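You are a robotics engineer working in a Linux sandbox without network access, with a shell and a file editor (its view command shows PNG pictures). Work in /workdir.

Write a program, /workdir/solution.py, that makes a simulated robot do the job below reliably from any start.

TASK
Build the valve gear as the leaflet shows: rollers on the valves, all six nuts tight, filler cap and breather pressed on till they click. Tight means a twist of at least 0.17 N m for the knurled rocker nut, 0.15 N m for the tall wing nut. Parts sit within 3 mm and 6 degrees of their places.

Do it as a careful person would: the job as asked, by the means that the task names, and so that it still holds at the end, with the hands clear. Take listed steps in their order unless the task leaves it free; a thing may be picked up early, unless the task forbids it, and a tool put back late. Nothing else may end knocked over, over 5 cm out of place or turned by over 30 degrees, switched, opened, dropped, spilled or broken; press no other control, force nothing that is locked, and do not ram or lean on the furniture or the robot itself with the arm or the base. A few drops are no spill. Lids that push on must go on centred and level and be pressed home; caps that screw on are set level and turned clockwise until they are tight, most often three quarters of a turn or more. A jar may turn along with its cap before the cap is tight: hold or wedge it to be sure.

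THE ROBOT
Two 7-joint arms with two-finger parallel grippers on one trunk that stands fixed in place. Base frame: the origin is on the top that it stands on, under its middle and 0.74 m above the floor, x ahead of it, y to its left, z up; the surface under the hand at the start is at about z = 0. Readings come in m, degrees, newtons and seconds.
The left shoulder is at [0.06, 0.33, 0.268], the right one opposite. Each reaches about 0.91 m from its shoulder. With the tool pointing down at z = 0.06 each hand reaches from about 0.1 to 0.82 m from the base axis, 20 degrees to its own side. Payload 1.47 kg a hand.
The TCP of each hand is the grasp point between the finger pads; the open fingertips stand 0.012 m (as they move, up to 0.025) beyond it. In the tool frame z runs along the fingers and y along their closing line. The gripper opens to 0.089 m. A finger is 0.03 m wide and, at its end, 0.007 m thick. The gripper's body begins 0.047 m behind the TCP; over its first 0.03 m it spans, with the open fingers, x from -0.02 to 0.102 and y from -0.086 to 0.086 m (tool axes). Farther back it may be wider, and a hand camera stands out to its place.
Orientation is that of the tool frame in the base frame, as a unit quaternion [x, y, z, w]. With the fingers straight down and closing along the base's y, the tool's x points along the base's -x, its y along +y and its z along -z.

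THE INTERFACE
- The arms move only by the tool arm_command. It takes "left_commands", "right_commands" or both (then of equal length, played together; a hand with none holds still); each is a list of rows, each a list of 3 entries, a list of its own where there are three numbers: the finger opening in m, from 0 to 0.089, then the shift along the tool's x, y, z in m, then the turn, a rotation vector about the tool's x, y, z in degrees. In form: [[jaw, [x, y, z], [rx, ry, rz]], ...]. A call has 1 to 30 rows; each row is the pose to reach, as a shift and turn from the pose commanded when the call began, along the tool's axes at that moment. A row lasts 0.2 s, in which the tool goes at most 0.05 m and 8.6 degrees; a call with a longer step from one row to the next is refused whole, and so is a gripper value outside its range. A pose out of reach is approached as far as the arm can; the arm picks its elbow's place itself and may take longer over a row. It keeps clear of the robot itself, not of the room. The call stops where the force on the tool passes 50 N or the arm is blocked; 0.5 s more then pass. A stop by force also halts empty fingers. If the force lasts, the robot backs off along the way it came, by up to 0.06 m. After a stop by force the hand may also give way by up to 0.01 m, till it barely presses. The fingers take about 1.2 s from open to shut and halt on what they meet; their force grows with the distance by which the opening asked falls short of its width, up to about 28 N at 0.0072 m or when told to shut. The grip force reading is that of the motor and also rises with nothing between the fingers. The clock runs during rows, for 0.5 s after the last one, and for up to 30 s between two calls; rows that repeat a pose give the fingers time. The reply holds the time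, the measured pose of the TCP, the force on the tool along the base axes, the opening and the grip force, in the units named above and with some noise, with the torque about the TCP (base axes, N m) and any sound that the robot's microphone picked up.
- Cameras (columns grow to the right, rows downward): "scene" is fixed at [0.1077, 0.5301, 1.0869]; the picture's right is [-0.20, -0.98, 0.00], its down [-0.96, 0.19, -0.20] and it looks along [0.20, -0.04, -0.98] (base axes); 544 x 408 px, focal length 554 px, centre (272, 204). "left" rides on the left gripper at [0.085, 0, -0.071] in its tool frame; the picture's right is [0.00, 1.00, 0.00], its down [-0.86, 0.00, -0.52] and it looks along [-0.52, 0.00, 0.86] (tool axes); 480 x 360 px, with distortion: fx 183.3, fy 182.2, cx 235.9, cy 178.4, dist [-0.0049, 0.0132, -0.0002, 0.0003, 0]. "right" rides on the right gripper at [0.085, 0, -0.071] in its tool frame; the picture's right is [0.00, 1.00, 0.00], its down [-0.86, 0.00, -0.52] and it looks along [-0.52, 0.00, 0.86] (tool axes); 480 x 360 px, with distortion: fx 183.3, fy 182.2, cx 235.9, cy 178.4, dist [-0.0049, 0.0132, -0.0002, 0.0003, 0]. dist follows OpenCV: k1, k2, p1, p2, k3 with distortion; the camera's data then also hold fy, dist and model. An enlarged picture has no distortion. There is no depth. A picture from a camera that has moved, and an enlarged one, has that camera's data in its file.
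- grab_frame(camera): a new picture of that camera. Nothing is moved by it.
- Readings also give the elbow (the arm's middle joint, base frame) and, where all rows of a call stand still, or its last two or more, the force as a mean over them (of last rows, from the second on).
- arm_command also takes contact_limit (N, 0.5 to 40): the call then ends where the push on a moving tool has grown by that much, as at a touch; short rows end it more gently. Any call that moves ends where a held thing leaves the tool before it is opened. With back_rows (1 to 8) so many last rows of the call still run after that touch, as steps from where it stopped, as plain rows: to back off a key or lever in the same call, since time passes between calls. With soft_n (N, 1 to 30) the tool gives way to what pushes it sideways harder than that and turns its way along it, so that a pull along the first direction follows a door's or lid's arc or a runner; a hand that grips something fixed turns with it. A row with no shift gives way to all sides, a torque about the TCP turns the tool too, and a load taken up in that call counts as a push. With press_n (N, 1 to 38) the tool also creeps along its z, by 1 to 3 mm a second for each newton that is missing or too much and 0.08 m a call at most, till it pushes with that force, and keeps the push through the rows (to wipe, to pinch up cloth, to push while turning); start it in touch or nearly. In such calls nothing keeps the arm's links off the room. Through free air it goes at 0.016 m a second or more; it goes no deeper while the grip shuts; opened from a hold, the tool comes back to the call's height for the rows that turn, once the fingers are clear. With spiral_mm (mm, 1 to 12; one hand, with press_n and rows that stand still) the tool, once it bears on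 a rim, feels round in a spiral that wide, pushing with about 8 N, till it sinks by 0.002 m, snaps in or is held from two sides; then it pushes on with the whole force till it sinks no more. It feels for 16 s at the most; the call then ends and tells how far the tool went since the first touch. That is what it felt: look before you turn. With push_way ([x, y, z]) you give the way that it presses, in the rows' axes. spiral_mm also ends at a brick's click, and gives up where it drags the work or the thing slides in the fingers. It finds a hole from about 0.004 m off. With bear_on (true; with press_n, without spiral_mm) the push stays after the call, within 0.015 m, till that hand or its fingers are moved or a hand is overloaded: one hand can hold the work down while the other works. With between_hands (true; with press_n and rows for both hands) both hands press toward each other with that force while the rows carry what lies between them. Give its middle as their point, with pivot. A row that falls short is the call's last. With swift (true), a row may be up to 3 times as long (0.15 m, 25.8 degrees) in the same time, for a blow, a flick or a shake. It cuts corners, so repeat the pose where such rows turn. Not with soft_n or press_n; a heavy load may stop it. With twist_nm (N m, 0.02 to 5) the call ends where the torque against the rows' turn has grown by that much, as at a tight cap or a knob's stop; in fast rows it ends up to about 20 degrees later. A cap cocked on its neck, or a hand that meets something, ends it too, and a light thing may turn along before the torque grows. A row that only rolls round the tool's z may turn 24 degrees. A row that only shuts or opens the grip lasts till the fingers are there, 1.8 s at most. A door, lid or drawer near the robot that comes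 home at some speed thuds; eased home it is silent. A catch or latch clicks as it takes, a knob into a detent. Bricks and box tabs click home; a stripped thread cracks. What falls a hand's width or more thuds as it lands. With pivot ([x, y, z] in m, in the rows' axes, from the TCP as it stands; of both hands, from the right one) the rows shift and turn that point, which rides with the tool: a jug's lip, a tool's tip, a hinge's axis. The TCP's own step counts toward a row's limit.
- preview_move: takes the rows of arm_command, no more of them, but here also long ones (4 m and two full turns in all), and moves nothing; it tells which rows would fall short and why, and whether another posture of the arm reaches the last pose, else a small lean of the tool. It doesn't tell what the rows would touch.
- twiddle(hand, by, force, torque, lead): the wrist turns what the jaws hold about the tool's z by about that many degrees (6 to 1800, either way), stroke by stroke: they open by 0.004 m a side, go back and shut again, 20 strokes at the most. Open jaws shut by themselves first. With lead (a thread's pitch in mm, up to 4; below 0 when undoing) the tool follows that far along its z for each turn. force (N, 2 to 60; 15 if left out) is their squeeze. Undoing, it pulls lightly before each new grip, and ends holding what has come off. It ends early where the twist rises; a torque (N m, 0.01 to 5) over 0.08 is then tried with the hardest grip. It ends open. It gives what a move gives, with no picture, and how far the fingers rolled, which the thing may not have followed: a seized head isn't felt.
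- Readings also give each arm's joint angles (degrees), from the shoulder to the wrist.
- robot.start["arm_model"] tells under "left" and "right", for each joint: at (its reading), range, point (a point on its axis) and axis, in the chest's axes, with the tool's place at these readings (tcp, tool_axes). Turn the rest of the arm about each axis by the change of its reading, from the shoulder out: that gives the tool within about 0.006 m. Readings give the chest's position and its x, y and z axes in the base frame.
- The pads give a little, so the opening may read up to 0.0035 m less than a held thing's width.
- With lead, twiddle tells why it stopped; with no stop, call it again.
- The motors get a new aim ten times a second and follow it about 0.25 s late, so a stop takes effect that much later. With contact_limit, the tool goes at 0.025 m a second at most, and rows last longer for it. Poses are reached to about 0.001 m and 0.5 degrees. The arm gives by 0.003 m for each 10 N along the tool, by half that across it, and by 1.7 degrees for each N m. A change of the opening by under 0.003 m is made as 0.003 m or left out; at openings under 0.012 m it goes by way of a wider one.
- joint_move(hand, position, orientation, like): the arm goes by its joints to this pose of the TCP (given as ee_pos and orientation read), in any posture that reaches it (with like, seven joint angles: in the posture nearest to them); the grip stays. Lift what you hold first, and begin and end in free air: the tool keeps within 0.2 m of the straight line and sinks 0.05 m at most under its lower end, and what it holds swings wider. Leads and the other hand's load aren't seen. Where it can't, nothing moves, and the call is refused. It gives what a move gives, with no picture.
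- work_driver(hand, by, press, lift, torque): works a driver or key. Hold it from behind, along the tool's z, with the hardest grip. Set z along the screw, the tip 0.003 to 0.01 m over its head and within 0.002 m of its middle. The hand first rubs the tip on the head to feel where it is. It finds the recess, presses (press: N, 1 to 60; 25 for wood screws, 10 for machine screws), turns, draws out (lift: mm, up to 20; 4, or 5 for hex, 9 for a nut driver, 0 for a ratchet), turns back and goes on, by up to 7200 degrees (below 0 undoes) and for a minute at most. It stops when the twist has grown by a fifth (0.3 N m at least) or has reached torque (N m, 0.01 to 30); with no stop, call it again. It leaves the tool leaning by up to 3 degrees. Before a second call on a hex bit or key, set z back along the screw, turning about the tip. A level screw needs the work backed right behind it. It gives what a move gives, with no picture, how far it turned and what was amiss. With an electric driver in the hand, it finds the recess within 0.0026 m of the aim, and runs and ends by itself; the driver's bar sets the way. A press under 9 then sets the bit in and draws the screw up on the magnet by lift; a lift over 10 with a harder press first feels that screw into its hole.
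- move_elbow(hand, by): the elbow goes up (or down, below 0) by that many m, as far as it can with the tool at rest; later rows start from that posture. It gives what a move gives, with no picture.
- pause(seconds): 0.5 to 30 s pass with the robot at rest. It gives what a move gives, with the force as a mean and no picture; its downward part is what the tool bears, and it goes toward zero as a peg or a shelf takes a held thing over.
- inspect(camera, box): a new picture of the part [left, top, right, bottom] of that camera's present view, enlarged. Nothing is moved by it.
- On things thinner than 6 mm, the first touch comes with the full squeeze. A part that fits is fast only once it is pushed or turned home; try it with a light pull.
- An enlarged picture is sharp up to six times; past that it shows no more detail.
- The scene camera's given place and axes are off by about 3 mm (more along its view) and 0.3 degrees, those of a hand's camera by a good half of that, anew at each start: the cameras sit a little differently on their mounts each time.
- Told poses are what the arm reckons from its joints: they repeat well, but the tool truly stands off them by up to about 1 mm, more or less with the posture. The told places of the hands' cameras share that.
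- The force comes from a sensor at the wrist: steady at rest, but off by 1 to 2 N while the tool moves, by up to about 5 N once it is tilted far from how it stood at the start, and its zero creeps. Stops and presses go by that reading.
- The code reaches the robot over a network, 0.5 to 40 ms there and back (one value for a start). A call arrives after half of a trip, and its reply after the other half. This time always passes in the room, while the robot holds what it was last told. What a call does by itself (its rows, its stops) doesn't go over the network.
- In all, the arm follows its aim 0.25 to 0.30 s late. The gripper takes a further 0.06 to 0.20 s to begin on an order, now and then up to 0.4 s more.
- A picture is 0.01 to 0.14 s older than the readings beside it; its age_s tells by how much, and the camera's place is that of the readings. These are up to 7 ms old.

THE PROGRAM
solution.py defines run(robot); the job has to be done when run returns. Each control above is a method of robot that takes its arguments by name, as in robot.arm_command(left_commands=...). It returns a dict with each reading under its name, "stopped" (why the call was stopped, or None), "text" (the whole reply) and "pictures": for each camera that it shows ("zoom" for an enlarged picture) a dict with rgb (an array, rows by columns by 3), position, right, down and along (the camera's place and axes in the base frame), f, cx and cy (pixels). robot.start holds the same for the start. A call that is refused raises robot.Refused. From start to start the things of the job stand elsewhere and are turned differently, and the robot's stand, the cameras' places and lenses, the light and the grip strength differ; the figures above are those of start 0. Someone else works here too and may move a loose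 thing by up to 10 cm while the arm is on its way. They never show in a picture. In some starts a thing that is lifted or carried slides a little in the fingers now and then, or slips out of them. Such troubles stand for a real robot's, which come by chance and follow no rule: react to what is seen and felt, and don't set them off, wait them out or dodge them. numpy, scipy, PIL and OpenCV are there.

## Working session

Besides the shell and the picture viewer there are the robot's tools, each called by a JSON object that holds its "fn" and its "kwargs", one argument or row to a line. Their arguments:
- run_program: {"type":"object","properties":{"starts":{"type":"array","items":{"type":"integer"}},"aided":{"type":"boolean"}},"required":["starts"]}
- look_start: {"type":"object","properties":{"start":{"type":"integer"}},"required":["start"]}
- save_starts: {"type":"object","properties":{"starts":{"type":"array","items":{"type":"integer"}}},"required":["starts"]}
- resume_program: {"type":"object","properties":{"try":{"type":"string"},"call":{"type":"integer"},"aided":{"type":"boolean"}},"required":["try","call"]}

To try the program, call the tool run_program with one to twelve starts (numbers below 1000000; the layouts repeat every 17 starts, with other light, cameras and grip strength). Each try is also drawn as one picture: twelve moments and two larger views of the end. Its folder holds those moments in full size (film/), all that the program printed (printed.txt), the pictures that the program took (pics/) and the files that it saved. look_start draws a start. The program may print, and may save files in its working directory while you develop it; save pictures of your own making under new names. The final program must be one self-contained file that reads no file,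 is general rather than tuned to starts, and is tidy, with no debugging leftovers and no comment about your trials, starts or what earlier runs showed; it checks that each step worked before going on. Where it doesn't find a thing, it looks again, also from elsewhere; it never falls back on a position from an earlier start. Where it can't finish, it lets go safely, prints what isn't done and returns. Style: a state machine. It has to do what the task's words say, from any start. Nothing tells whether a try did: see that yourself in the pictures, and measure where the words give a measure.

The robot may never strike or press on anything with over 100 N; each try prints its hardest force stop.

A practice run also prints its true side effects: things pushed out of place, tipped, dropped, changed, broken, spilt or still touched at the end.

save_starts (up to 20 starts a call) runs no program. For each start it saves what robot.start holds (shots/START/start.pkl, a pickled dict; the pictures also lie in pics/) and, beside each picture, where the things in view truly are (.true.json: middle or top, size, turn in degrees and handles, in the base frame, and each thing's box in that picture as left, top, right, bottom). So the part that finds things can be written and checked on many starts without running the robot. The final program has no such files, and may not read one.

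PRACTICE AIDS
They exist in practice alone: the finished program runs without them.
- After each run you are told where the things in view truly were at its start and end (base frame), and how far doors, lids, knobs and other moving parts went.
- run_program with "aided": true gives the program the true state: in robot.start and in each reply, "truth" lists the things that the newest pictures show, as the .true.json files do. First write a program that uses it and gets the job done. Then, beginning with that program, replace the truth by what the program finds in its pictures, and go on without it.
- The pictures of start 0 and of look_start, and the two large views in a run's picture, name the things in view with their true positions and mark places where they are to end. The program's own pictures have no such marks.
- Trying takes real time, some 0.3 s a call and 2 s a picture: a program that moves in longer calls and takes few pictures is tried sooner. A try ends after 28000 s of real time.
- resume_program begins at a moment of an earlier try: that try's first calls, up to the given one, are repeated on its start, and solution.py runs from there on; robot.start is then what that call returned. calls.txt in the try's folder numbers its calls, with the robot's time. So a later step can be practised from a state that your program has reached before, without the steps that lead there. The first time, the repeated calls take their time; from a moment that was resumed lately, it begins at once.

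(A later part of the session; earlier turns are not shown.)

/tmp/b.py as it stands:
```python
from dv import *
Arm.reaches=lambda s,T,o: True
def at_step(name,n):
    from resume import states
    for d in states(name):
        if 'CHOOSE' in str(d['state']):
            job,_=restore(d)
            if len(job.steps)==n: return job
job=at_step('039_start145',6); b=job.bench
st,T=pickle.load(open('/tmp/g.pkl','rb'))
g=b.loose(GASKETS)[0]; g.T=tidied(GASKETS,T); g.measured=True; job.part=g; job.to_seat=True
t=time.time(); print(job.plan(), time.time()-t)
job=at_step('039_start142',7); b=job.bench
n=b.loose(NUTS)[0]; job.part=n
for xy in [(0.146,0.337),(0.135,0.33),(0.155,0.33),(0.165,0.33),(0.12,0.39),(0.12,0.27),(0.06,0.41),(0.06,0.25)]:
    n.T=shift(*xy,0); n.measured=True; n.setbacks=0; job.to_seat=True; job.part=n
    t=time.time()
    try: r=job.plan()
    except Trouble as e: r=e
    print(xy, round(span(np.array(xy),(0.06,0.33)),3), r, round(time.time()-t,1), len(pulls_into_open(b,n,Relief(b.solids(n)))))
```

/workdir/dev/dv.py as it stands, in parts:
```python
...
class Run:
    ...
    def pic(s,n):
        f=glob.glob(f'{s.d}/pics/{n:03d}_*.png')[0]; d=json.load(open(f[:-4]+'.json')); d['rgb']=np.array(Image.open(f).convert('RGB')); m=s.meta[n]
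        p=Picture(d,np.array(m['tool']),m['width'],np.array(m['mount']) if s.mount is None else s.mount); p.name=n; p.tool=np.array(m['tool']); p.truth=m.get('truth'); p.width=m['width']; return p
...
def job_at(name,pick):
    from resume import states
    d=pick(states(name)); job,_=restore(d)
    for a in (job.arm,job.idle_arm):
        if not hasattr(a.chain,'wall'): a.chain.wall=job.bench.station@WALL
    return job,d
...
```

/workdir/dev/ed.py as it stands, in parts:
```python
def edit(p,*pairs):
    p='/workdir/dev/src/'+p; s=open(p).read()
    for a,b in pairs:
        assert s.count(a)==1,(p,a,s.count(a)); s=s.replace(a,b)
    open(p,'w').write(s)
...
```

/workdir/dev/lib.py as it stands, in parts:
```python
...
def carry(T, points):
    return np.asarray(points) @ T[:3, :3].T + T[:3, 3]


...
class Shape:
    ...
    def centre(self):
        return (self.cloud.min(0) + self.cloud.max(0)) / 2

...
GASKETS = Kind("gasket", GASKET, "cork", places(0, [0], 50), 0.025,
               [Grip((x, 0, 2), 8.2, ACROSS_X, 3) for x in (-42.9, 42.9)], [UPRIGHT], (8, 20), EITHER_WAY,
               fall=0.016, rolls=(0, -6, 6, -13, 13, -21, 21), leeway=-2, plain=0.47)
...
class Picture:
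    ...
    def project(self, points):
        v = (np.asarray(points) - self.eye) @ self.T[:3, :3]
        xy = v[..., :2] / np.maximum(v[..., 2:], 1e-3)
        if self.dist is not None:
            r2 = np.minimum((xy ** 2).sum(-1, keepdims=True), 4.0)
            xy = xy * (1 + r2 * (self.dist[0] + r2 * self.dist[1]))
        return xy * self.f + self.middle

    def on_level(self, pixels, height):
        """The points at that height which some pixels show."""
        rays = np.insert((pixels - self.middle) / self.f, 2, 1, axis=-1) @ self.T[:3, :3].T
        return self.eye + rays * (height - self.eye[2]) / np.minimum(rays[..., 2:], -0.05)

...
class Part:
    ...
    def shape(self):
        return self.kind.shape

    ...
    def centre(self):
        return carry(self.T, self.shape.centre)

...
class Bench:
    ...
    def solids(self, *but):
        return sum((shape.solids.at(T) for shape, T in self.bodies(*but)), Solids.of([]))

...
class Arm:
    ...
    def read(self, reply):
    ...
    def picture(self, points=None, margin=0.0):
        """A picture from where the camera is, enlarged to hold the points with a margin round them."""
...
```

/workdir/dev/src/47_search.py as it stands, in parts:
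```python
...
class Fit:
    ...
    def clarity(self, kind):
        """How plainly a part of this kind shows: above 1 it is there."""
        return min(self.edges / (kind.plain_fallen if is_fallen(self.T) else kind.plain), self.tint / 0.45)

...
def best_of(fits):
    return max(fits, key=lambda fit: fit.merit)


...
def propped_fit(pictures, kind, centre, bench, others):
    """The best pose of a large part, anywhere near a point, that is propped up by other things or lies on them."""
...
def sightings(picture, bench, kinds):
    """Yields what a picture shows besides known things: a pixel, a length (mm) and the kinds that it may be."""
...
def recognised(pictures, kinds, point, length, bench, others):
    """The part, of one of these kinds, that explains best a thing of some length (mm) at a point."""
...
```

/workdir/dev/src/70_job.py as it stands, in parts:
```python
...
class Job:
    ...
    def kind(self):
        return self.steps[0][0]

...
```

View /workdir/v/a.png

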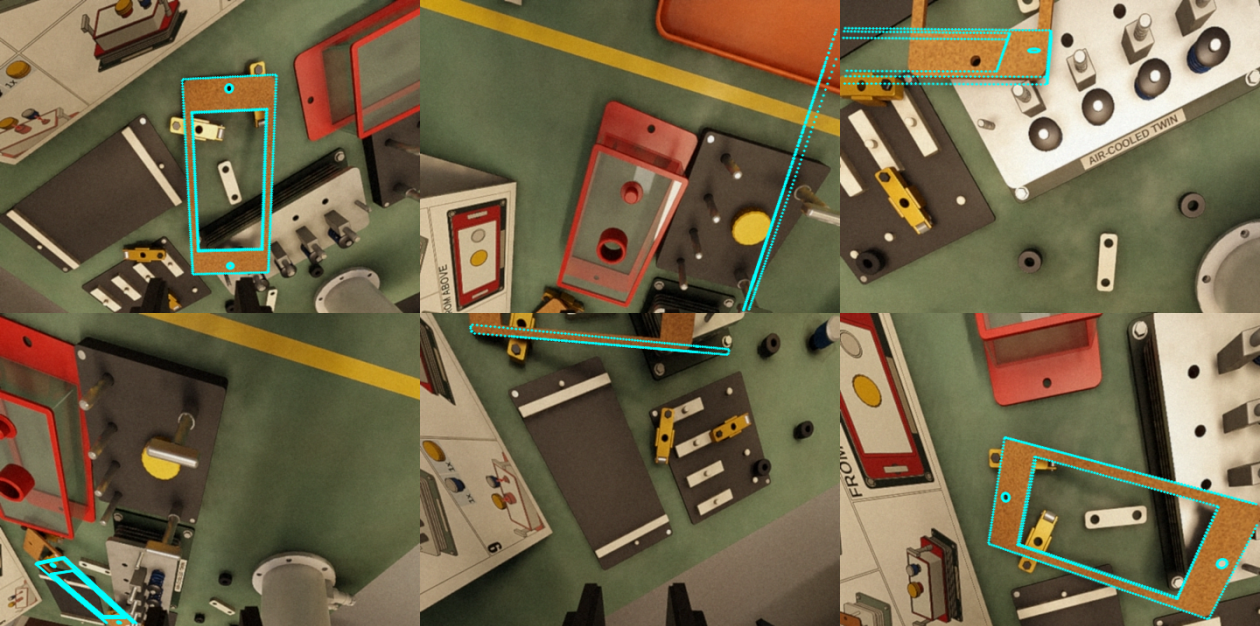

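```bash
cd /workdir; cat dev/src/47_search.py
```

```text
# ---------------------------------------------------------------- finding things in pictures

def sweep(patches, places):
    """The likeliest poses, over some places and all headings, of patches: points that should be bright in an image
    made from a picture."""
    guesses = []
    for yaw in range(-180, 180, 10):
        scores = 0
        for points, image, picture in patches:
            pixels = picture.project(places[:, None] + carry(turn(Z, yaw), points))
            scores = scores + (sample(image, pixels) * picture.inside(pixels)).mean(1) / len(patches)
        guesses.append((scores.max(), pose(places[scores.argmax()]) @ turn(Z, yaw)))
    return sorted(guesses, key=lambda guess: -guess[0])


def find_station(picture):
    """The station's pose in a wide picture, or None: first by its light and dark plates, then by their edges."""
    pattern = np.array([(x, y, 1) for x in (-0.8, 0, 0.8) for y in (-0.8, -0.3, 0.3, 0.8)])
    patches = [(carry(plate.T, pattern * plate.half), picture.tints[plate.colour], picture)
               for plate in (HEAD.list[2], HOLDER.list[0], TRAY.list[0])]
    beside = [(x, y, 0) for x in (-0.09, 0.09) for y in np.arange(-0.3, 0.31, 0.1)]
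    guesses = sweep(patches + [(beside, picture.tints["green"], picture)], box_of_shifts((240, 560, 0), 10) + (0.36, 0.2, 0))
    shifts, found = box_of_shifts((24, 24, 0), 3), []
    for _, guess in guesses[:3]:
        for T in (guess @ turn(Z, d) for d in (-4, -2, 0, 2, 4)):
            scores = merits([picture], STATION, T, shifts, 3, None)
            found.append((scores.max(), pose(shifts[scores.argmax()]) @ T))
    fit = Fit.of([picture], STATION, max(found, key=lambda f: f[0])[1], stiffness((5, 5, 1, 0.2, 0.2, 2)), None,
                 tolerances=(3, 2, 1.5, 1.5))
    say('station', fit)  #DBG
    return fit.T if fit.edges > 0.3 and fit.tint > 0.6 else None


def find_leaflet(picture, station):
    """The pose, in the station's frame, of the middle of the leaflet's foot: where the bench's green ends."""
    def greens(T, x, ys):
        points = carry(station @ T, np.outer(ys, Y) + x * X)
        pixels = picture.project(points)
        is_seen = picture.inside(pixels) & ~picture.hand.hide(points, picture.eye)
        return (sample(picture.tints["green"], pixels[None])[0] - 0.5) * is_seen

    ys = np.arange(-0.17, 0.17, 0.005)
    T = max((shift(x * MM) @ turn(Z, yaw) for x in range(224, 260) for yaw in np.arange(-5, 5, 0.5)),
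            key=lambda T: (greens(T, -0.004, ys) - greens(T, 0.004, ys)).sum())
    ys = np.arange(-0.28, 0.28, 0.002)
    green = greens(T, 0.012, ys)
    return T @ shift(y=max(ys[110:171], key=lambda y: green @ np.sign(np.abs(ys - y) - 0.218) - abs(y)))


def centred(shape, turned, centre):
    return pose(centre - turned[:3, :3] @ shape.centre, turned[:3, :3])


def headings(kind, rest):
    """A way of lying, in steps round the vertical."""
    if kind.is_round and abs(rest[2, 2]) > 0.5:
        return [rest]
    step = min(15.0, np.degrees(5 * MM / kind.shape.reach))
    return [turn(Z, yaw) @ rest for yaw in np.arange(0, 180 if len(kind.twins) > 1 else 360, step)]


def about_centre(shape, T, vector):
    return nudge(T, np.append(np.zeros(3), np.radians(vector)), carry(T, shape.centre))


def best_shifts(pictures, shape, poses, shifts, blur, others, count):
    """The best few of the poses, each moved by the shift that suits it."""
    found = []
    for T in poses:
        scores = merits(pictures, shape, T, shifts, blur, others)
        found.append((scores.max(), pose(shifts[scores.argmax()]) @ T))
    return [T for _, T in sorted(found, key=lambda f: -f[0])[:count]]


@dataclass
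class Fit:
    """A pose of a shape, with how much it explains and the shares of its edges and colour that are there."""
    T: np.ndarray
    merit: float
    edges: float
    tint: float

    @staticmethod
    def at(pictures, shape, T, others):
        edges, length, tint, area = np.sum([(*edges_found(p, shape, T, others), scores[0], area) for p in pictures
                                            for scores, area in [tint_scores(p, shape, T, STAY, others)]], 0)
        return Fit(T, merit(edges, length, tint, area), edges / max(length, 0.04), tint / max(area, 5e-5))

    @staticmethod
    def of(pictures, shape, T, belief, others, **options):
        return Fit.at(pictures, shape, refine(pictures, shape, T, belief, others, **options), others)

    def clarity(self, kind):
        """How plainly a part of this kind shows: above 1 it is there."""
        return min(self.edges / (kind.plain_fallen if is_fallen(self.T) else kind.plain), self.tint / 0.45)

    def __repr__(self): return f'<{show(self.T)} m{self.merit:.0f} e{self.edges:.2f} t{self.tint:.2f}>'  #DBG


def best_of(fits):
    return max(fits, key=lambda fit: fit.merit)


def rough_fit(picture, kind, pixel, reach, bench, others):
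    """The best pose of a part that lies flat about where a pixel of one picture points."""
    step, shape, poses = max(2.0, reach / 7), kind.shape, []
    for rest in kind.rests:
        lying = [bench.resting(shape, turned, picture, pixel) for turned in headings(kind, rest)]
        poses += best_shifts([picture], shape, lying, box_of_shifts((reach, reach, 0), step), 0.7 * step, others, 2)
    belief = stiffness((4, 4, 1 + 0.05 * shape.reach / MM, 3, 3, 8))
    return best_of(Fit.of([picture], shape, T, belief, others, tolerances=(2, 1.5, 1, 0.8)) for T in poses)


def full_fit(pictures, kind, centre, bench, others):
    """The best pose of a part near a point, whichever way it lies or leans, from pictures of several sides."""
    shape, fits, coarse = kind.shape, [], max(1.0, kind.shape.reach / 0.04)
    belief, tolerances = stiffness((5, 5, 5, 12, 12, 12)), np.geomspace(2 * coarse, 0.7, round(4 * coarse ** 0.5))
    for rest in kind.rests:
        poses = [centred(shape, turned, centre) for turned in headings(kind, rest)]
        poses = best_shifts(pictures, shape, poses, box_of_shifts((7.5, 7.5, 7.5), 2.5), 1.7, others, 3)
        if kind is ROCKERS:
            poses = [poses[0], about_centre(shape, poses[0], 180 * Z)]
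        for T in poses:
            leaning = [about_centre(shape, T, spin(Z * way) @ X * lean) for lean in kind.leans for way in range(0, 360, 45)]
            leaning = best_shifts(pictures, shape, leaning, coarse * box_of_shifts((3, 3, 3), 1.5), coarse, others, 2)
            fits += [Fit.of(pictures, shape, start, belief, others, tolerances=tolerances) for start in [T] + leaning]
    fits.sort(key=lambda fit: (carry(fit.T, shape.cloud)[:, 2].min() < -0.008, -fit.merit))
    rolled = [fits[0].T @ turn(Z, roll) for roll in range(30, 180, 30) if kind is WING_NUTS and is_fallen(fits[0].T)]
    return polished(pictures, shape, [fit.T for fit in fits[:3]] + rolled, bench, others)


def top_points(kind):
    """Some points on those faces of a part that look up and have its own colour."""
    points, normals, colours, _ = kind.shape.skin
    points = points[(normals[:, 2] > 0.9) & (colours == kind.tint)]
    return points[::len(points) // 50]


def propped_fit(pictures, kind, centre, bench, others):
    """The best pose of a large part, anywhere near a point, that is propped up by other things or lies on them."""
    shape, places, guesses = kind.shape, centre * (1, 1, 0) + box_of_shifts((80, 80, 0), 8), []
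    images = [cv2.GaussianBlur(p.tints[kind.tint], (0, 0), 4 * MM * p.scale(centre)) for p in pictures]
    for axis, lean, lowest in itertools.product((X, Y), range(0, 65, 9), (0, 0.05, 0.09)):
        tilted = centred(shape, turn(axis, lean), (lowest + shape.height(turn(axis, lean))) * Z)
        if tilted[2, 3] < 0.125:
            points = carry(tilted, top_points(kind))
            score, T = sweep([(points, *seen) for seen in zip(images, pictures)], places)[0]
            guesses.append((score, T @ tilted))
    guesses.sort(key=lambda guess: -guess[0])
    poses = [about_centre(shape, T, T[:3, :3] @ vector) for _, T in guesses[:4] for vector in box_of_shifts((5, 5, 5), 5) / MM]
    poses = best_shifts(pictures, shape, poses, box_of_shifts((8, 8, 16), 4), 2.5, others, 5)
    belief, tolerances = stiffness((8, 8, 8, 12, 12, 12)), np.geomspace(6, 0.7, 8)
    poses = [refine(pictures, shape, T, belief, others, tolerances=tolerances) for T in poses]
    return polished(pictures, shape, poses + [about_centre(shape, T, 180 * T[:3, 2]) for T in poses], bench, others)


def standing_fit(pictures, part, others):
    """The best pose of a part that stands on end; where it does not show plainly, it may be turned or higher."""
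    kind, belief = part.kind, stiffness((1, 1, 0.7, 0.2, 0.2, 10))
    T = pose(part.T[:3, 3]) @ turn(Z, yaw_of(part.T))
    fits = [Fit.of(pictures, kind.shape, T, belief, others)]
    if fits[0].clarity(kind) < 1.4:
        poses = [T @ turned for turned in ALL_ROUND[:1 if kind.is_round else 12]]
        poses = best_shifts(pictures, kind.shape, poses, box_of_shifts((4.5, 4.5, 12), 1.5), 1.2, others, 2)
        fits += [Fit.of(pictures, kind.shape, T, belief, others) for T in poses]
    return best_of(fits)


def polished(pictures, shape, poses, bench, others):
    """The best close fit from some poses; lying squarely on the floor is preferred where it explains as much."""
    free = best_of(Fit.of(pictures, shape, T, stiffness((5, 5, 5, 12, 12, 12)), others,
                          tolerances=(1, 0.7, 0.5, 0.5, 0.4)) for T in poses)
    flat = Fit.of(pictures, shape, bench.levelled(shape, free.T), stiffness((2, 2, 0.5, 0.3, 0.3, 3)), others,
                  tolerances=(1, 0.6, 0.4, 0.4))
    return flat if flat.merit > 0.94 * free.merit else free


def silhouette(picture, solids, grown=0.0):
    """The polygons that some solids cover in a picture."""
    for points in solids.hulls(grown):
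        points = points[(points - picture.eye) @ picture.T[:3, 2] > 0.01]
        yield cv2.convexHull(np.clip(picture.project(points), -9000, 9000).astype(np.int32)) if len(points) else None


def unexplained(picture, bench):
    """The pixels that show neither the bench top nor anything known on it."""
    odd = 1 - picture.tints["green"]
    for shape in (RACK, TRAY, HOLDER):
        for solid, polygon in zip(shape.list, silhouette(picture, shape.solids.at(bench.station))):
            if polygon is not None:
                inside = cv2.fillConvexPoly(np.zeros(odd.shape, np.uint8), polygon, 1) > 0
                own = picture.tints["steel" if solid.colour == "cream" else solid.colour]
                odd[inside] = np.minimum(1 - picture.tints["green"], 1 - own)[inside]
    fixed = bench.robot.solids + (LEAFLET.solids.at(bench.leaflet) + HEAD.solids).at(bench.station)
    hand = picture.hand[picture.hand.opaque]
    known = sum((part.shape.solids.at(part.T) for part in bench.parts if part.is_sure), fixed + hand)
    odd = (odd > 0.5).astype(np.uint8)
    for polygon in silhouette(picture, known, 2.5 * MM):
        if polygon is not None:
            cv2.fillConvexPoly(odd, polygon, 0)
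    return odd


def blobs(picture, mask, thinnest):
    """The middle pixel and the diagonal (mm) of each blob in a mask that is no thinner than so many millimetres."""
    size = 2 * int(thinnest * MM * picture.f[0] / picture.eye[2] / 2) + 1
    mask = cv2.morphologyEx(mask, cv2.MORPH_OPEN, cv2.getStructuringElement(cv2.MORPH_ELLIPSE, (size, size)))
    for contour in cv2.findContours(mask, cv2.RETR_EXTERNAL, cv2.CHAIN_APPROX_SIMPLE)[0]:
        middle, sides, _ = cv2.minAreaRect(contour)
        if picture.inside(contour[:, 0], 1).all():
            yield np.array(middle), span(sides) / picture.scale(picture.on_level(middle, 0.01)) / MM


def rings_on_plates(picture, bench):
    """Pixels at which a nut's outline shows on or beside the dark plates, where its colour does not stand out."""
    shifts, others = box_of_shifts((24, 24, 0), 1.5), bench.solids(*bench.unsure())
    for x, y in itertools.product(np.arange(-0.06, 0.22, 0.045), np.arange(-0.3, 0.32, 0.045)):
        centre = carry(bench.station, (x, y, 0))
        T = pose(centre + min(bench.floor(centre), 0.022) * Z)
        if picture.inside(picture.project(T[:3, 3]), -20):
            scores, length = edge_scores(picture, NUT, T, shifts, 1.0 * MM, None)
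            top = carry(T, (0, 0, 0.015)) + shifts[scores.argmax()]
            if length > 0.04 and scores.max() > 0.4 * length and not others.hide(top[None], picture.eye)[0]:
                yield picture.project(top - 0.0075 * Z)


def sightings(picture, bench, kinds):
    """Yields what a picture shows besides known things: a pixel, a length (mm) and the kinds that it may be."""
    odd, small = unexplained(picture, bench), [kind for kind in kinds if kind.is_small]
    places = carry(bench.station, box_of_shifts((360, 360, 0), 10))
    places = places[bench.covers(places) & picture.inside(picture.project(places))]
    for kind in (kind for kind in kinds if not kind.is_small):
        image = cv2.blur(odd * picture.tints[kind.tint], (5, 5))
        if len(places) and image.sum() > 100:
            score, T = sweep([(top_points(kind) + 0.005 * Z, image, picture)], places)[0]
            if score > 0.4:
                yield picture.project(carry(T, kind.shape.centre)), 2 * kind.shape.reach / MM + 16, [kind]
    for pixel, length in blobs(picture, odd * bench.within(picture.on_level(picture.pixels, 0.0)), 5):
        if 16 < length < 140:
            yield pixel, length, [kind for kind in small if length > kind.shape.reach / MM]
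    if NUTS in kinds:
        for pixel in rings_on_plates(picture, bench):
            yield pixel, 2 * NUT.reach / MM, [NUTS]


def guesses_on_head(picture, kind, bench):
    """The likeliest few poses of a part that may have dropped on the head, or on what is fitted there."""
    shape, relief, shifts, fits = kind.shape, Relief(bench.solids()), box_of_shifts((18, 18, 0), 3), []
    for place in carry(bench.station, box_of_shifts((36, 108, 0), 36)):
        poses, level = [], relief.usual_height(place + shifts / 2)
        for rest in kind.rests:
            lying = [centred(shape, turned, (*place[:2], level + shape.height(rest))) for turned in headings(kind, rest)]
            poses += best_shifts([picture], shape, lying, shifts, 2, None, 1)
        belief = stiffness((4, 4, 6, 8, 8, 8))
        fits.append(best_of(Fit.of([picture], shape, T, belief, None, tolerances=(2, 1.4, 1, 0.7)) for T in poses))
    fits = [fit for fit in fits if fit.clarity(kind) > 0.8 and not bench.is_known(Part(kind, fit.T))]
    fits.sort(key=lambda fit: -fit.merit)
    say('  on head', picture.name, kind.name, *fits[:5])  #DBG
    return [Part(kind, tidied(kind, surfaced(picture, shape, fit.T, bench)), clarity)
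            for fit, clarity in zip(fits, (0.9, 0.85, 0.8))]


def surfaced(picture, shape, T, bench):
    """The pose brought nearer along the line of sight, if need be, till the shape is not sunk in what it lies on."""
    centre = carry(T, shape.centre)
    height = max(centre[2], bench.floor(centre) + shape.height(T))
    return centred(shape, T, picture.on_level(picture.project(centre), height))


def grounded(picture, shape, fit, bench, others):
    """The fit moved along the line of sight till the shape rests on the floor: one picture tells little of distance."""
    T = bench.resting(shape, fit.T, picture, picture.project(carry(fit.T, shape.centre)))
    if -2 * MM < fit.T[2, 3] - T[2, 3] < 6 * MM:
        return fit
    return Fit.of([picture], shape, T, stiffness((4, 4, 1.5, 5, 5, 8)), others, tolerances=(1.2, 0.8, 0.6))


def recognised(pictures, kinds, point, length, bench, others):
    """The part, of one of these kinds, that explains best a thing of some length (mm) at a point."""
    pixel, fits = pictures[0].project(point), {}
    for kind in kinds:
        reach = 6 + min(20.0, abs(length / 2 - kind.shape.reach / MM))
        fits[kind] = rough_fit(pictures[0], kind, pixel, reach, bench, others)
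    ranked = sorted(kinds, key=lambda kind: -fits[kind].merit)
    if len(pictures) > 1 or ranked[0].is_small and fits[ranked[0]].clarity(ranked[0]) < 1.3:
        fits = {kind: full_fit(pictures, kind, carry(fits[kind].T, kind.shape.centre), bench, others)
                for kind in ranked[:1 + 2 * len(pictures)] if fits[kind].tint > 0.25 or kind is ranked[0]}
    if len(pictures) == 1:
        fits = {kind: grounded(pictures[0], kind.shape, fit, bench, others) for kind, fit in fits.items()}
    kind = max(fits, key=lambda kind: fits[kind].merit)
    say('   recognised', [p.name for p in pictures], round(length), kind.name, fits[kind], *(f'{k.name[-5:]}:{f.merit:.0f}' for k, f in fits.items()))  #DBG
    return Part(kind, tidied(kind, fits[kind].T), fits[kind].clarity(kind))
```

```bash
cd /workdir; cat /tmp/c.py; echo ------; cat /tmp/a.py; echo -----; grep -n "propped_fit" -B12 -A12 dev/src/70_job.py; grep -n "recognised(" dev/src/*.py
```

```text
exec(open('/tmp/b.py').read().split("job=at_step('039_start145'")[0])
job,d=job_at('046_start146',lambda S:[s for s in S if s['state']=='PLAN' and s['t']>125][0])
print(job.part.kind.name, job.plan())
job,d=job_at('046_start143',lambda S:[s for s in S if s['state']=='SEARCH' and s['t']>140][0])
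b=job.bench; r=Run('046_start143'); ims=[]
places0 = carry(b.station, box_of_shifts((360, 360, 0), 10))
for n,m in r.meta.items():
    if 147<m['t']<335:
        p=r.pic(n)
        if p.eye[2]<0.27 or p.f[0]>420: continue
        odd=unexplained(p,b); image=cv2.blur(odd*p.tints['cork'],(5,5))
        places=places0[b.covers(places0)&p.inside(p.project(places0))]
        if image.sum()>100 and len(places):
            sc,T=sweep([(top_points(GASKETS)+0.005*Z,image,p)],places)[0]
            area=image.sum()/p.scale(T[:3,3])**2*1e6
            t=time.time()
            f=propped_fit([p],GASKETS,T[:3,3],b,b.solids()) if sc>0.15 else None
            print(n,round(sc,2),show(T),round(area),f,round(time.time()-t,1))
            if f: ims.append(overlay(p,[(GASKET,f.T)],1))
save(ims[:6],3,cell=(420,315))
------
from dv import *
def fpic(d,n,width=0.04):
    f=glob.glob(f'/workdir/runs/{d}/pics/{n:03d}_*.png')[0]; j=json.load(open(f[:-4]+'.json')); j['rgb']=np.array(Image.open(f).convert('RGB'))
    cam=pose(j['position'],np.array([j['right'],j['down'],j['along']]).T)
    u,_,vt=np.linalg.svd(cam[:3,:3]); cam[:3,:3]=u@vt
    p=Picture(j,cam@inverse(CAMERA),width,pose()); p.name=n; return p
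b=Bench([np.array([0.06,0.33,0]),np.array([0.06,-0.33,0])]); b.station=shift(*TR[162%17]['H'],0); b.leaflet=shift(0.24)
for k in LEAFLET_ORDER[:4]:
    for s in k.seats: b.parts.append(Part(k,b.station@s,fitted=True))
b.parts.append(Part(COVERS,shift(.383,.328,0)@turn(Z,9)))
ims=[]
for ns in ((662,664),(669,671)):
    ps=[fpic('043_start162',n) for n in ns]
    w=fpic('043_start162',641)
    for pix,l,ks in sightings(w,b,[GASKETS]):
        if ks==[GASKETS]:
            g=recognised([w],ks,w.on_level(pix,0.01),l,b,b.solids()); print(g.centre,g.clarity)
    t=time.time(); f0=full_fit(ps,GASKETS,g.centre,b,b.solids()); t1=time.time()
    f=propped_fit(ps,GASKETS,g.centre,b,b.solids()); print(f0,f,f.clarity(GASKETS),carry(f.T,GASKET.centre),t1-t,time.time()-t1)
    ims+=[overlay(p,[(GASKET,f.T)],1) for p in ps]
pickle.dump((b.station,f.T),open('/tmp/g.pkl','wb'))
save(ims,2)
-----
199-        """Fits a part to close pictures from several sides. It may turn out to be another kind, or not to be there."""
200-        arm, bench, kind = self.arm, self.bench, part.kind
201-        others, pictures = bench.solids(part, *bench.unsure()), []
202-
203-        def look(guess):
204-            pictures.append(arm.look(corners(guess.shape, guess.T), 0.17 + 1.2 * guess.shape.reach,
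205-                                     0.015 if guess.is_sure else 0.03, [p.eye for p in pictures], at=part, opening=0.04))
206-
207-        look(part)
208-        look(part)
209-        fit = standing_fit(pictures, part, others) if part.stands else full_fit(pictures, kind, part.centre, bench, others)
210-        if fit.clarity(kind) < 1.2 and not kind.is_small:
211:            fit = best_of([fit, propped_fit(pictures, kind, part.centre, bench, others)])
212-        say('  examined', kind.name, [p.name for p in pictures], fit, 'from', show(part.T))  #DBG
213-        found = Part(kind, tidied(kind, fit.T), fit.clarity(kind))
214-        if found.clarity < 1.2 and kind.is_small:
215-            other = recognised(pictures, [k for k in self.sought(kind) if k.is_small], part.centre, 50, bench, others)
216-            found = max(found, other, key=lambda guess: guess.clarity)
217-        if found.is_sure and tilt_of(found.T) > 2:
218-            with suppress(Trouble):
219-                look(found)
220-            fit = polished(pictures, found.shape, [found.T], bench, others)
221-            found.T = tidied(found.kind, fit.T)
222-            say('  third view', pictures[-1].name, fit)  #DBG
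223-        bench.forget(part)
dev/src/47_search.py:280:def recognised(pictures, kinds, point, length, bench, others):
dev/src/70_job.py:153:                part = recognised([view], choice, point, length, bench, bench.solids(*bench.unsure()))
dev/src/70_job.py:215:            other = recognised(pictures, [k for k in self.sought(kind) if k.is_small], part.centre, 50, bench, others)
```

```bash
cd /workdir; cat > /tmp/e.py <<'E'
from ed import *
edit('47_search.py',
("            if score > 0.4:\n                yield picture.project(carry(T, kind.shape.centre))","            if score > 0.28:\n                yield picture.project(carry(T, kind.shape.centre))"),
("""    kind = max(fits, key=lambda kind: fits[kind].merit)
""","""    kind = max(fits, key=lambda kind: fits[kind].merit)
    if not kind.is_small and fits[kind].clarity(kind) < 1:
        fits[kind] = best_of([fits[kind], propped_fit(pictures, kind, point, bench, others)])
"""))
E
cd dev; cp -r src src_046; PYTHONPATH=. python3 /tmp/e.py; cd ..; python3 dev/build.py lib; sed -n 135,197p dev/src/70_job.py
cat > /tmp/c2.py <<'E'
exec(open('/tmp/b.py').read().split("job=at_step('039_start145'")[0])
job,d=job_at('046_start143',lambda S:[s for s in S if s['state']=='SEARCH' and s['t']>140][0])
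b=job.bench; r=Run('046_start143')
for n in (107,146,201,224):
    p=r.pic(n); t=time.time()
    for pix,l,ks in sightings(p,b,[GASKETS]):
        if ks==[GASKETS]:
            g=recognised([p],ks,p.on_level(pix,0.01),l,b,b.solids()); print(n,g.centre.round(3),round(g.clarity,2),round(time.time()-t,1))
E
./py /tmp/c2.py 2>&1 | cut -c1-200 | tail -20
```

```text
    def sought(self, *also):
        """The kinds that an unknown thing may be: those that are missing, and small ones that may have been moved."""
        return [kind for kind in LEAFLET_ORDER if kind in (*also, *self.bench.missing())
                or kind.is_small and not kind.homes and self.bench.loose(kind)]

    def spot(self, picture, kinds):
        """Notes the parts that a picture just taken shows, enlarging each small thing to tell what it is."""
        bench, tried, more = self.bench, [], True
        while more:
            more = False
            for pixel, length, choice in list(sightings(picture, bench, kinds)):
                point = picture.on_level(pixel, 0.01)
                if (not choice or not bench.covers(point[None])[0]
                        or any(span(pixel, at) < 4 and set(choice) <= set(others) for at, others in tried)):
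                    continue
                tried.append((pixel, choice))
                view = self.arm.picture(point[None], length / 2 * MM + 0.02) if choice[0].is_small else picture
                part = recognised([view], choice, point, length, bench, bench.solids(*bench.unsure()))
                more |= bench.note(part) and part.is_sure

    def identify(self):
        """While a part is missing, takes a close look at the things that may be it."""
        bench = self.bench
        say('known:', *(f'{p.kind.name[-5:]} {(p.centre / MM).round().astype(int).tolist()} {p.clarity:.2f};' for p in bench.loose() if not p.kind.homes))  #DBG
        doubtful = [part for part in bench.loose() if not part.is_sure or not part.measured and not part.stands
                    and (bench.surplus(part.kind) > 0 or self.searches > 2)]
        if bench.missing() and doubtful:
            guess = min(doubtful, key=lambda part: abs(part.clarity - 1) - 0.3 * (part.kind in bench.missing()))
            try:
                self.examine(guess)
            except Trouble:  # the camera cannot get at it
                bench.forget(guess)
            return State.IDENTIFY
        bench.parts = [part for part in bench.parts if part.is_sure]
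        if bench.missing() and self.searches < 2:
            return State.SEARCH
        if not bench.loose(self.kind):
            raise Trouble(f"no {self.kind.name} is in sight")
        self.searches = 0
        return State.CHOOSE

    def choose(self):
        if not self.steps or self.setbacks >= PATIENCE:
            return State.FINISH
        parts = self.bench.loose(self.kind)
        if not parts:
            return State.SEARCH
        self.part = min(parts, key=lambda part: (span(part.centre, self.seat[:3, 3]) > 0.06,
                                                 part.setbacks - part.measured - part.clarity))
        self.to_seat, self.in_way_of = True, []
        return State.MEASURE

    def measure(self):
        """Finds the exact pose of the chosen part, and of the parts beside it."""
        kind = self.part.kind
        for part in [self.part] + self.bench.neighbours(self.part, 0.03):
            if not part.measured and (part is self.part or not part.stands):
                self.examine(part)
            if self.part not in self.bench.loose(kind):
                return State.CHOOSE
        return State.PLAN

   recognised [107] 248 gasket <(393.8,424.4,8.3) yaw 61.3 tilt 2.3 m554 e0.52 t0.79> asket:554
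107 [0.394 0.424 0.01 ] 1.11 1.0
   recognised [146] 248 gasket <(414.2,449.4,26.8) yaw -131.9 tilt 51.1 m507 e0.52 t0.80> asket:507
146 [0.416 0.45  0.028] 1.03 4.6
   recognised [201] 248 gasket <(398.2,424.3,45.0) yaw 61.9 tilt 19.6 m1498 e0.73 t0.99> asket:1498
201 [0.399 0.424 0.047] 1.55 4.1
   recognised [224] 248 gasket <(398.9,425.2,44.2) yaw 62.3 tilt 20.4 m1187 e0.64 t0.97> asket:1187
224 [0.4   0.425 0.046] 1.36 4.2
```

```bash
cd /workdir; sed -n 88,134p dev/src/70_job.py; grep -n "def note" -A22 dev/src/45_bench.py; ls runs/046_start141 runs/039_start140 2>/dev/null; sed -n 1,40p dev/dv.py 2>/dev/null | cut -c1-170
```

```text
            part.T = bench.station @ home
        return State.SEARCH

    def search(self):
        """Looks the bench over, each time from other places; after the first time, only till nothing is missing."""
        arm, bench, earlier = self.arm, self.bench, list(self.eyes)
        grid = carry(bench.station, box_of_shifts((340, 340, 0), 20) + 0.012 * Z)
        grid = grid[bench.within(grid) & bench.covers(grid) & (grid[:, 0] > -0.02)]
        grid = grid[HEAD.solids.at(bench.station).distance(grid) > 0]
        close = np.linalg.norm(grid[:, None] - grid, axis=2) < 0.13
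        urge = np.ones(len(grid))
        if self.lost_at is not None:
            urge += 20 * np.exp(-0.5 * (np.linalg.norm(grid - self.lost_at, axis=1) / 0.07) ** 2)
        self.searches, self.setbacks = self.searches + 1, self.setbacks + 1
        if self.searches > 1:
            bench.mirages = []
        while (close @ urge).max() > 2.5 and (not earlier or bench.missing()):
            i = np.argmax((close @ urge) * (1 - 0.5 * np.linalg.norm(grid - arm.T[:3, 3], axis=1)))
            targets = grid[close[i] & (urge > 0)]
            urge[close[i]] = np.maximum(0, urge[close[i]] - 0.35)
            try:
                picture = arm.look(np.vstack([targets, grid[i]]), 0.33, 0.06, earlier[-12:], opening=0.03)
            except Trouble:
                urge[close[i]] = 0
                continue
            self.eyes.append(picture.eye)
            self.spot(picture, self.sought())
            seen = np.ones(len(grid), bool)
            for offset in (0.03 * X, -0.03 * X, 0.03 * Y, -0.03 * Y):
                seen &= picture.inside(picture.project(grid + offset)) & ~picture.hand.hide(grid + offset, picture.eye)
            fixed = bench.solids(*bench.loose())
            urge[seen & ~fixed.hide(grid + 0.015 * Z, picture.eye)] = 0
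        self.lost_at = None
        if self.searches > 1 and bench.missing():
            self.search_station()
        return State.IDENTIFY

    def search_station(self):
        """Notes guesses at where a missing part is: on a stand, in its seat or somewhere on the head."""
        bench = self.bench
        picture = self.arm.look(corners(HEAD, bench.station), 0.25, 0.01, self.eyes[-1:], opening=0.03, at=HEAD)
        self.eyes.append(picture.eye)
        for kind in bench.missing():
            stands = [bench.station @ home for home in kind.homes] + ([self.seat] if kind is self.kind else [])
            guesses = guesses_on_head(picture, kind, bench) if kind.is_small else []
            for guess in guesses + [Part(kind, T, 0.7) for T in stands]:
                bench.note(guess)
87:    def note(self, part):
88-        """Takes a part into the list, in place of less plain guesses at the same thing; tells whether it did."""
89-        rivals = [other for other in self.loose() if other.may_be(part)]
90-        if (part.clarity < 0.6 or any(other.is_sure or other.clarity > part.clarity for other in rivals)
91-                or part.clarity < 1.4 and any(span(place[:2], part.centre[:2]) < 0.02 for place in self.mirages)):
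92-            return False
93-        self.parts = [other for other in self.parts if other not in rivals] + [part]
94-        return True
95-
96-    def forget(self, part):
97-        self.parts.remove(part)
98-        self.mirages.append(part.centre)
99-
100-    def within(self, points, margin=0.0):
101-        """Which points lie over this station's share of the bench, grown by a margin."""
102-        xy = carry(inverse(self.station), points)[..., :2]
103-        return ((xy + margin > BENCH_TOP[0]) & (xy - margin < BENCH_TOP[1])).all(-1)
104-
105-    def covers(self, points):
106-        """Which points lie where a part can be: over the bench, but not behind the leaflet or in the robot."""
107-        behind, along, _ = carry(inverse(self.station @ self.leaflet), points).T
108-        return (self.within(points, 0.015) & ((behind < -0.002) | (np.abs(along) > 0.222))
109-                & (self.robot.solids.distance(points) > 0.004))
runs/046_start141:
calls.txt
film
film.png
log.txt
pics
pictures.txt
printed.txt
solution.py
states.pkl
trace.txt
import sys,json,glob,pickle,time
sys.path.insert(0,'/workdir/dev')
import build
exec(compile(build.source(),'/workdir/dev/lib.py','exec'))
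open('/workdir/dev/lib.py','w').write(build.source())
from PIL import Image
np.set_printoptions(precision=4,suppress=True,linewidth=170)
def rundir(run): return glob.glob(f'/workdir/runs/{run:03d}_*')[0]
def raw(run,n):
    f=glob.glob(f'{rundir(run)}/pics/{n:03d}_*.png')[0]
    d=json.load(open(f[:-4]+'.json')); d['rgb']=np.array(Image.open(f).convert('RGB')); return d
def load(run,n,mount=None): return Picture(raw(run,n),mount)
def overlay(p,items,k=2,gain=1,crop=None,others=None):
    im=p.rgb if gain==1 else (255*(p.rgb/255.)**(1/gain)).astype(np.uint8)
    im=cv2.resize(im,None,fx=k,fy=k,interpolation=cv2.INTER_CUBIC); allp=[]
    for j,(s,T) in enumerate(items):
        _,px,n=p.outline(s,T,others); allp.append(px)
        for u in (px+0.5)*k-0.5: cv2.circle(im,tuple(np.round(u*16).astype(int).tolist()),14,[(0,255,255),(255,0,255),(0,255,0)][j%3],-1,cv2.LINE_AA,4)
    if crop is not None and len(np.vstack(allp)):
        a=np.vstack(allp); lo=np.maximum(0,(a.min(0)-crop)*k).astype(int); hi=((a.max(0)+crop)*k).astype(int); im=im[lo[1]:hi[1],lo[0]:hi[0]]
    return im
def save(ims,cols=1,out='/workdir/v/a.png',cell=None,labels=None):
    if cell: ims=[cv2.resize(i,None,fx=min(cell[0]/i.shape[1],cell[1]/i.shape[0]),fy=min(cell[0]/i.shape[1],cell[1]/i.shape[0]),interpolation=cv2.INTER_AREA) for i in ims
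    h=max(i.shape[0] for i in ims); w=max(i.shape[1] for i in ims); cols=min(cols,len(ims))
    M=np.zeros((h*((len(ims)+cols-1)//cols),w*cols,3),np.uint8)
    for k,i in enumerate(ims):
        M[(k//cols)*h:(k//cols)*h+i.shape[0],(k%cols)*w:(k%cols)*w+i.shape[1]]=i
        if labels: cv2.putText(M,str(labels[k]),((k%cols)*w+3,(k//cols)*h+13),cv2.FONT_HERSHEY_SIMPLEX,0.42,(0,255,255),1,cv2.LINE_AA)
    Image.fromarray(M).save(out)
def say(*a): print(*a)
TR=pickle.load(open('/workdir/dev/truth.pkl','rb'))
class Run:
    def __init__(s,name):
        s.d=f'/workdir/runs/{name}'; s.start=int(name.split('start')[-1]); s.meta={}
        for l in open(s.d+'/pictures.txt'): m=eval(l); s.meta[m['n']]=m
        s.log=open(s.d+'/log.txt').read().split('\n'); s.mount=None; s.H=shift(*TR[s.start%17]['H'],0)
        if os.path.exists(s.d+'/cal.pkl'): s.H,s.mount=pickle.load(open(s.d+'/cal.pkl','rb'))
    def pic(s,n):
        f=glob.glob(f'{s.d}/pics/{n:03d}_*.png')[0]; d=json.load(open(f[:-4]+'.json')); d['rgb']=np.array(Image.open(f).convert('RGB')); m=s.meta[n]
        p=Picture(d,np.array(m['tool']),m['width'],np.array(m['mount']) if s.mount is None else s.mount); p.name=n; p.tool=np.array(m['tool']); p.truth=m.get('truth'); p.
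```

```bash
cd /workdir; grep -n "GASKETS = \|COVERS = " -A4 dev/src/30_tables.py | cut -c1-200; sed -n 62,90p dev/src/70_job.py; ls runs | tr '\n' ' ' | cut -c1-2500
```

```text
136:GASKETS = Kind("gasket", GASKET, "cork", places(0, [0], 50), 0.025,
137-               [Grip((x, 0, 2), 8.2, ACROSS_X, 3) for x in (-42.9, 42.9)], [UPRIGHT], (8, 20), EITHER_WAY,
138-               fall=0.016, rolls=(0, -6, 6, -13, 13, -21, 21), leeway=-2, plain=0.47)
139:COVERS = Kind("cover", COVER, "red", places(0, [0], 54), 0.021,
140-              [Grip((0, 0, 76), 27.6, ALL_ROUND, 8)], [UPRIGHT], (8,), slant=12, plain=0.4)
141-WING_NUTS = Kind("wing nut", WING_NUT, "steel", places(0, END_STUDS, 58.4), 0.0166,
142-                 [Grip((0, 0, 73), 7.7, ACROSS_Y, 7), Grip((0, 0, 40), 9.8, ALL_ROUND, 7, 1),
143-                  Grip((0, 0, 14), 14, ALL_ROUND, 7, 1), Grip((0, 0, 38.5), 77, ACROSS_Z, 5, 1)],
            left = Counter(kind.name for kind, _ in self.steps)
            print("Not done:", ", ".join(f"{name} ({count})" for name, count in left.items()))

    # -- finding the station and the parts

    def get_ready(self):
        arm, bench = self.arm, self.bench
        self.idle_arm.travel(shift(0.25, -0.6, 0.36) @ tool_down(150))
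        for x, y in ((0.36, 0.3), (0.36, 0.05), (0.36, 0.52), (0.44, 0.2)):
            arm.travel(shift(x, y, 0.42) @ tool_down(180, 20))
            wide = arm.picture()
            station = find_station(wide)
            if station is not None:
                bench.station, bench.leaflet, arm.chain.wall = station, find_leaflet(wide, station), station @ WALL
                say('leaflet', show(bench.leaflet))  #DBG
                break
        else:
            raise Trouble("the head is not in sight")
        bench.parts = [Part(kind, bench.station @ home) for kind in LEAFLET_ORDER for home in kind.homes]
        self.spot(wide, [COVERS, GASKETS])
        views = []
        for yaw in (180, 90, 0, 270):
            views.append(arm.look(corners(HEAD, bench.station), 0.27, 0.0, [v.eye for v in views[-1:]], yaw, at=HEAD))
        bench.station, arm.mount = calibrate(views, bench.station)
        say('calibrated', show(bench.station), (arm.mount[:3, 3] / MM).round(1))  #DBG
        for part, home in zip(bench.parts, (home for kind in LEAFLET_ORDER for home in kind.homes)):
            part.T = bench.station @ home
        return State.SEARCH

002_start2 003_start12 004_start12 005_start11 006_start12 007_start12 008_start12 009_start12 010_start12 011_start11 011_start2 011_start4 012_start11 012_start4 013_start18 013_start19 013_start20 013_start21 013_start22 013_start23 013_start24 013_start25 013_start26 013_start28 013_start30 013_start33 014_start0 014_start10 014_start3 015_start0 015_start10 015_start3 016_start3 017_start0 017_start10 017_start3 018_start10 018_start3 019_start10 020_start34 020_start35 020_start36 020_start37 020_start38 020_start39 020_start40 020_start41 020_start42 020_start43 020_start44 020_start45 021_start34 022_start34 022_start35 022_start36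 022_start37 022_start38 022_start39 022_start40 022_start41 022_start42 022_start43 022_start44 022_start45 023_start34 023_start36 023_start38 023_start40 024_start52 024_start53 024_start55 024_start56 024_start57 024_start59 024_start62 024_start63 024_start64 024_start65 024_start66 024_start67 025_start68 025_start69 025_start70 025_start71 025_start72 025_start73 025_start75 025_start76 025_start77 025_start78 025_start81 025_start84 026_start85 026_start86 026_start87 026_start88 026_start89 026_start90 026_start91 026_start92 027_start86 028_start86 028_start90 029_start85 029_start86 029_start87 029_start89 029_start90 029_start91 030_start100 030_start93 030_start94 030_start95 030_start96 030_start97 030_start98 030_start99 031_start101 031_start102 031_start103 031_start104 031_start105 031_start106 031_start107 031_start108 032_start100 032_start106 032_start85 032_start87 032_start89 032_start91 032_start94 032_start97 033_start109 033_start110 033_start111 033_start112 033_start113 033_start114 033_start115 033_start116 034_start117 034_start118 034_start119 034_start120 034_start121 034_start122 034_start123 034_start124 035_start125 035_start126 035_start127 035_start128 035_start129 035_start130 035_start131 035_start132 036_start133 036_start134 036_start135 036_start136 036_start137 036_start138 036_start139 036_start140 037_start129 037_start130 037_start132 037_start134 037_start135 037_start137 037_start138 037_start140 038_start134 039_start141 039_start142 039_start143 039_start144 039_start145 039_start146 039_start147 039_start148 040_start141 040_start142 040_start143 040_start144 040_start145 040_start146 040_start147 040_start148 041_start149 041_start150 041_start151 041_start152 041_start153 041_start154 041_start155 041_start156 042_start136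 042_start137 042_start138 042_start139 042_star
```

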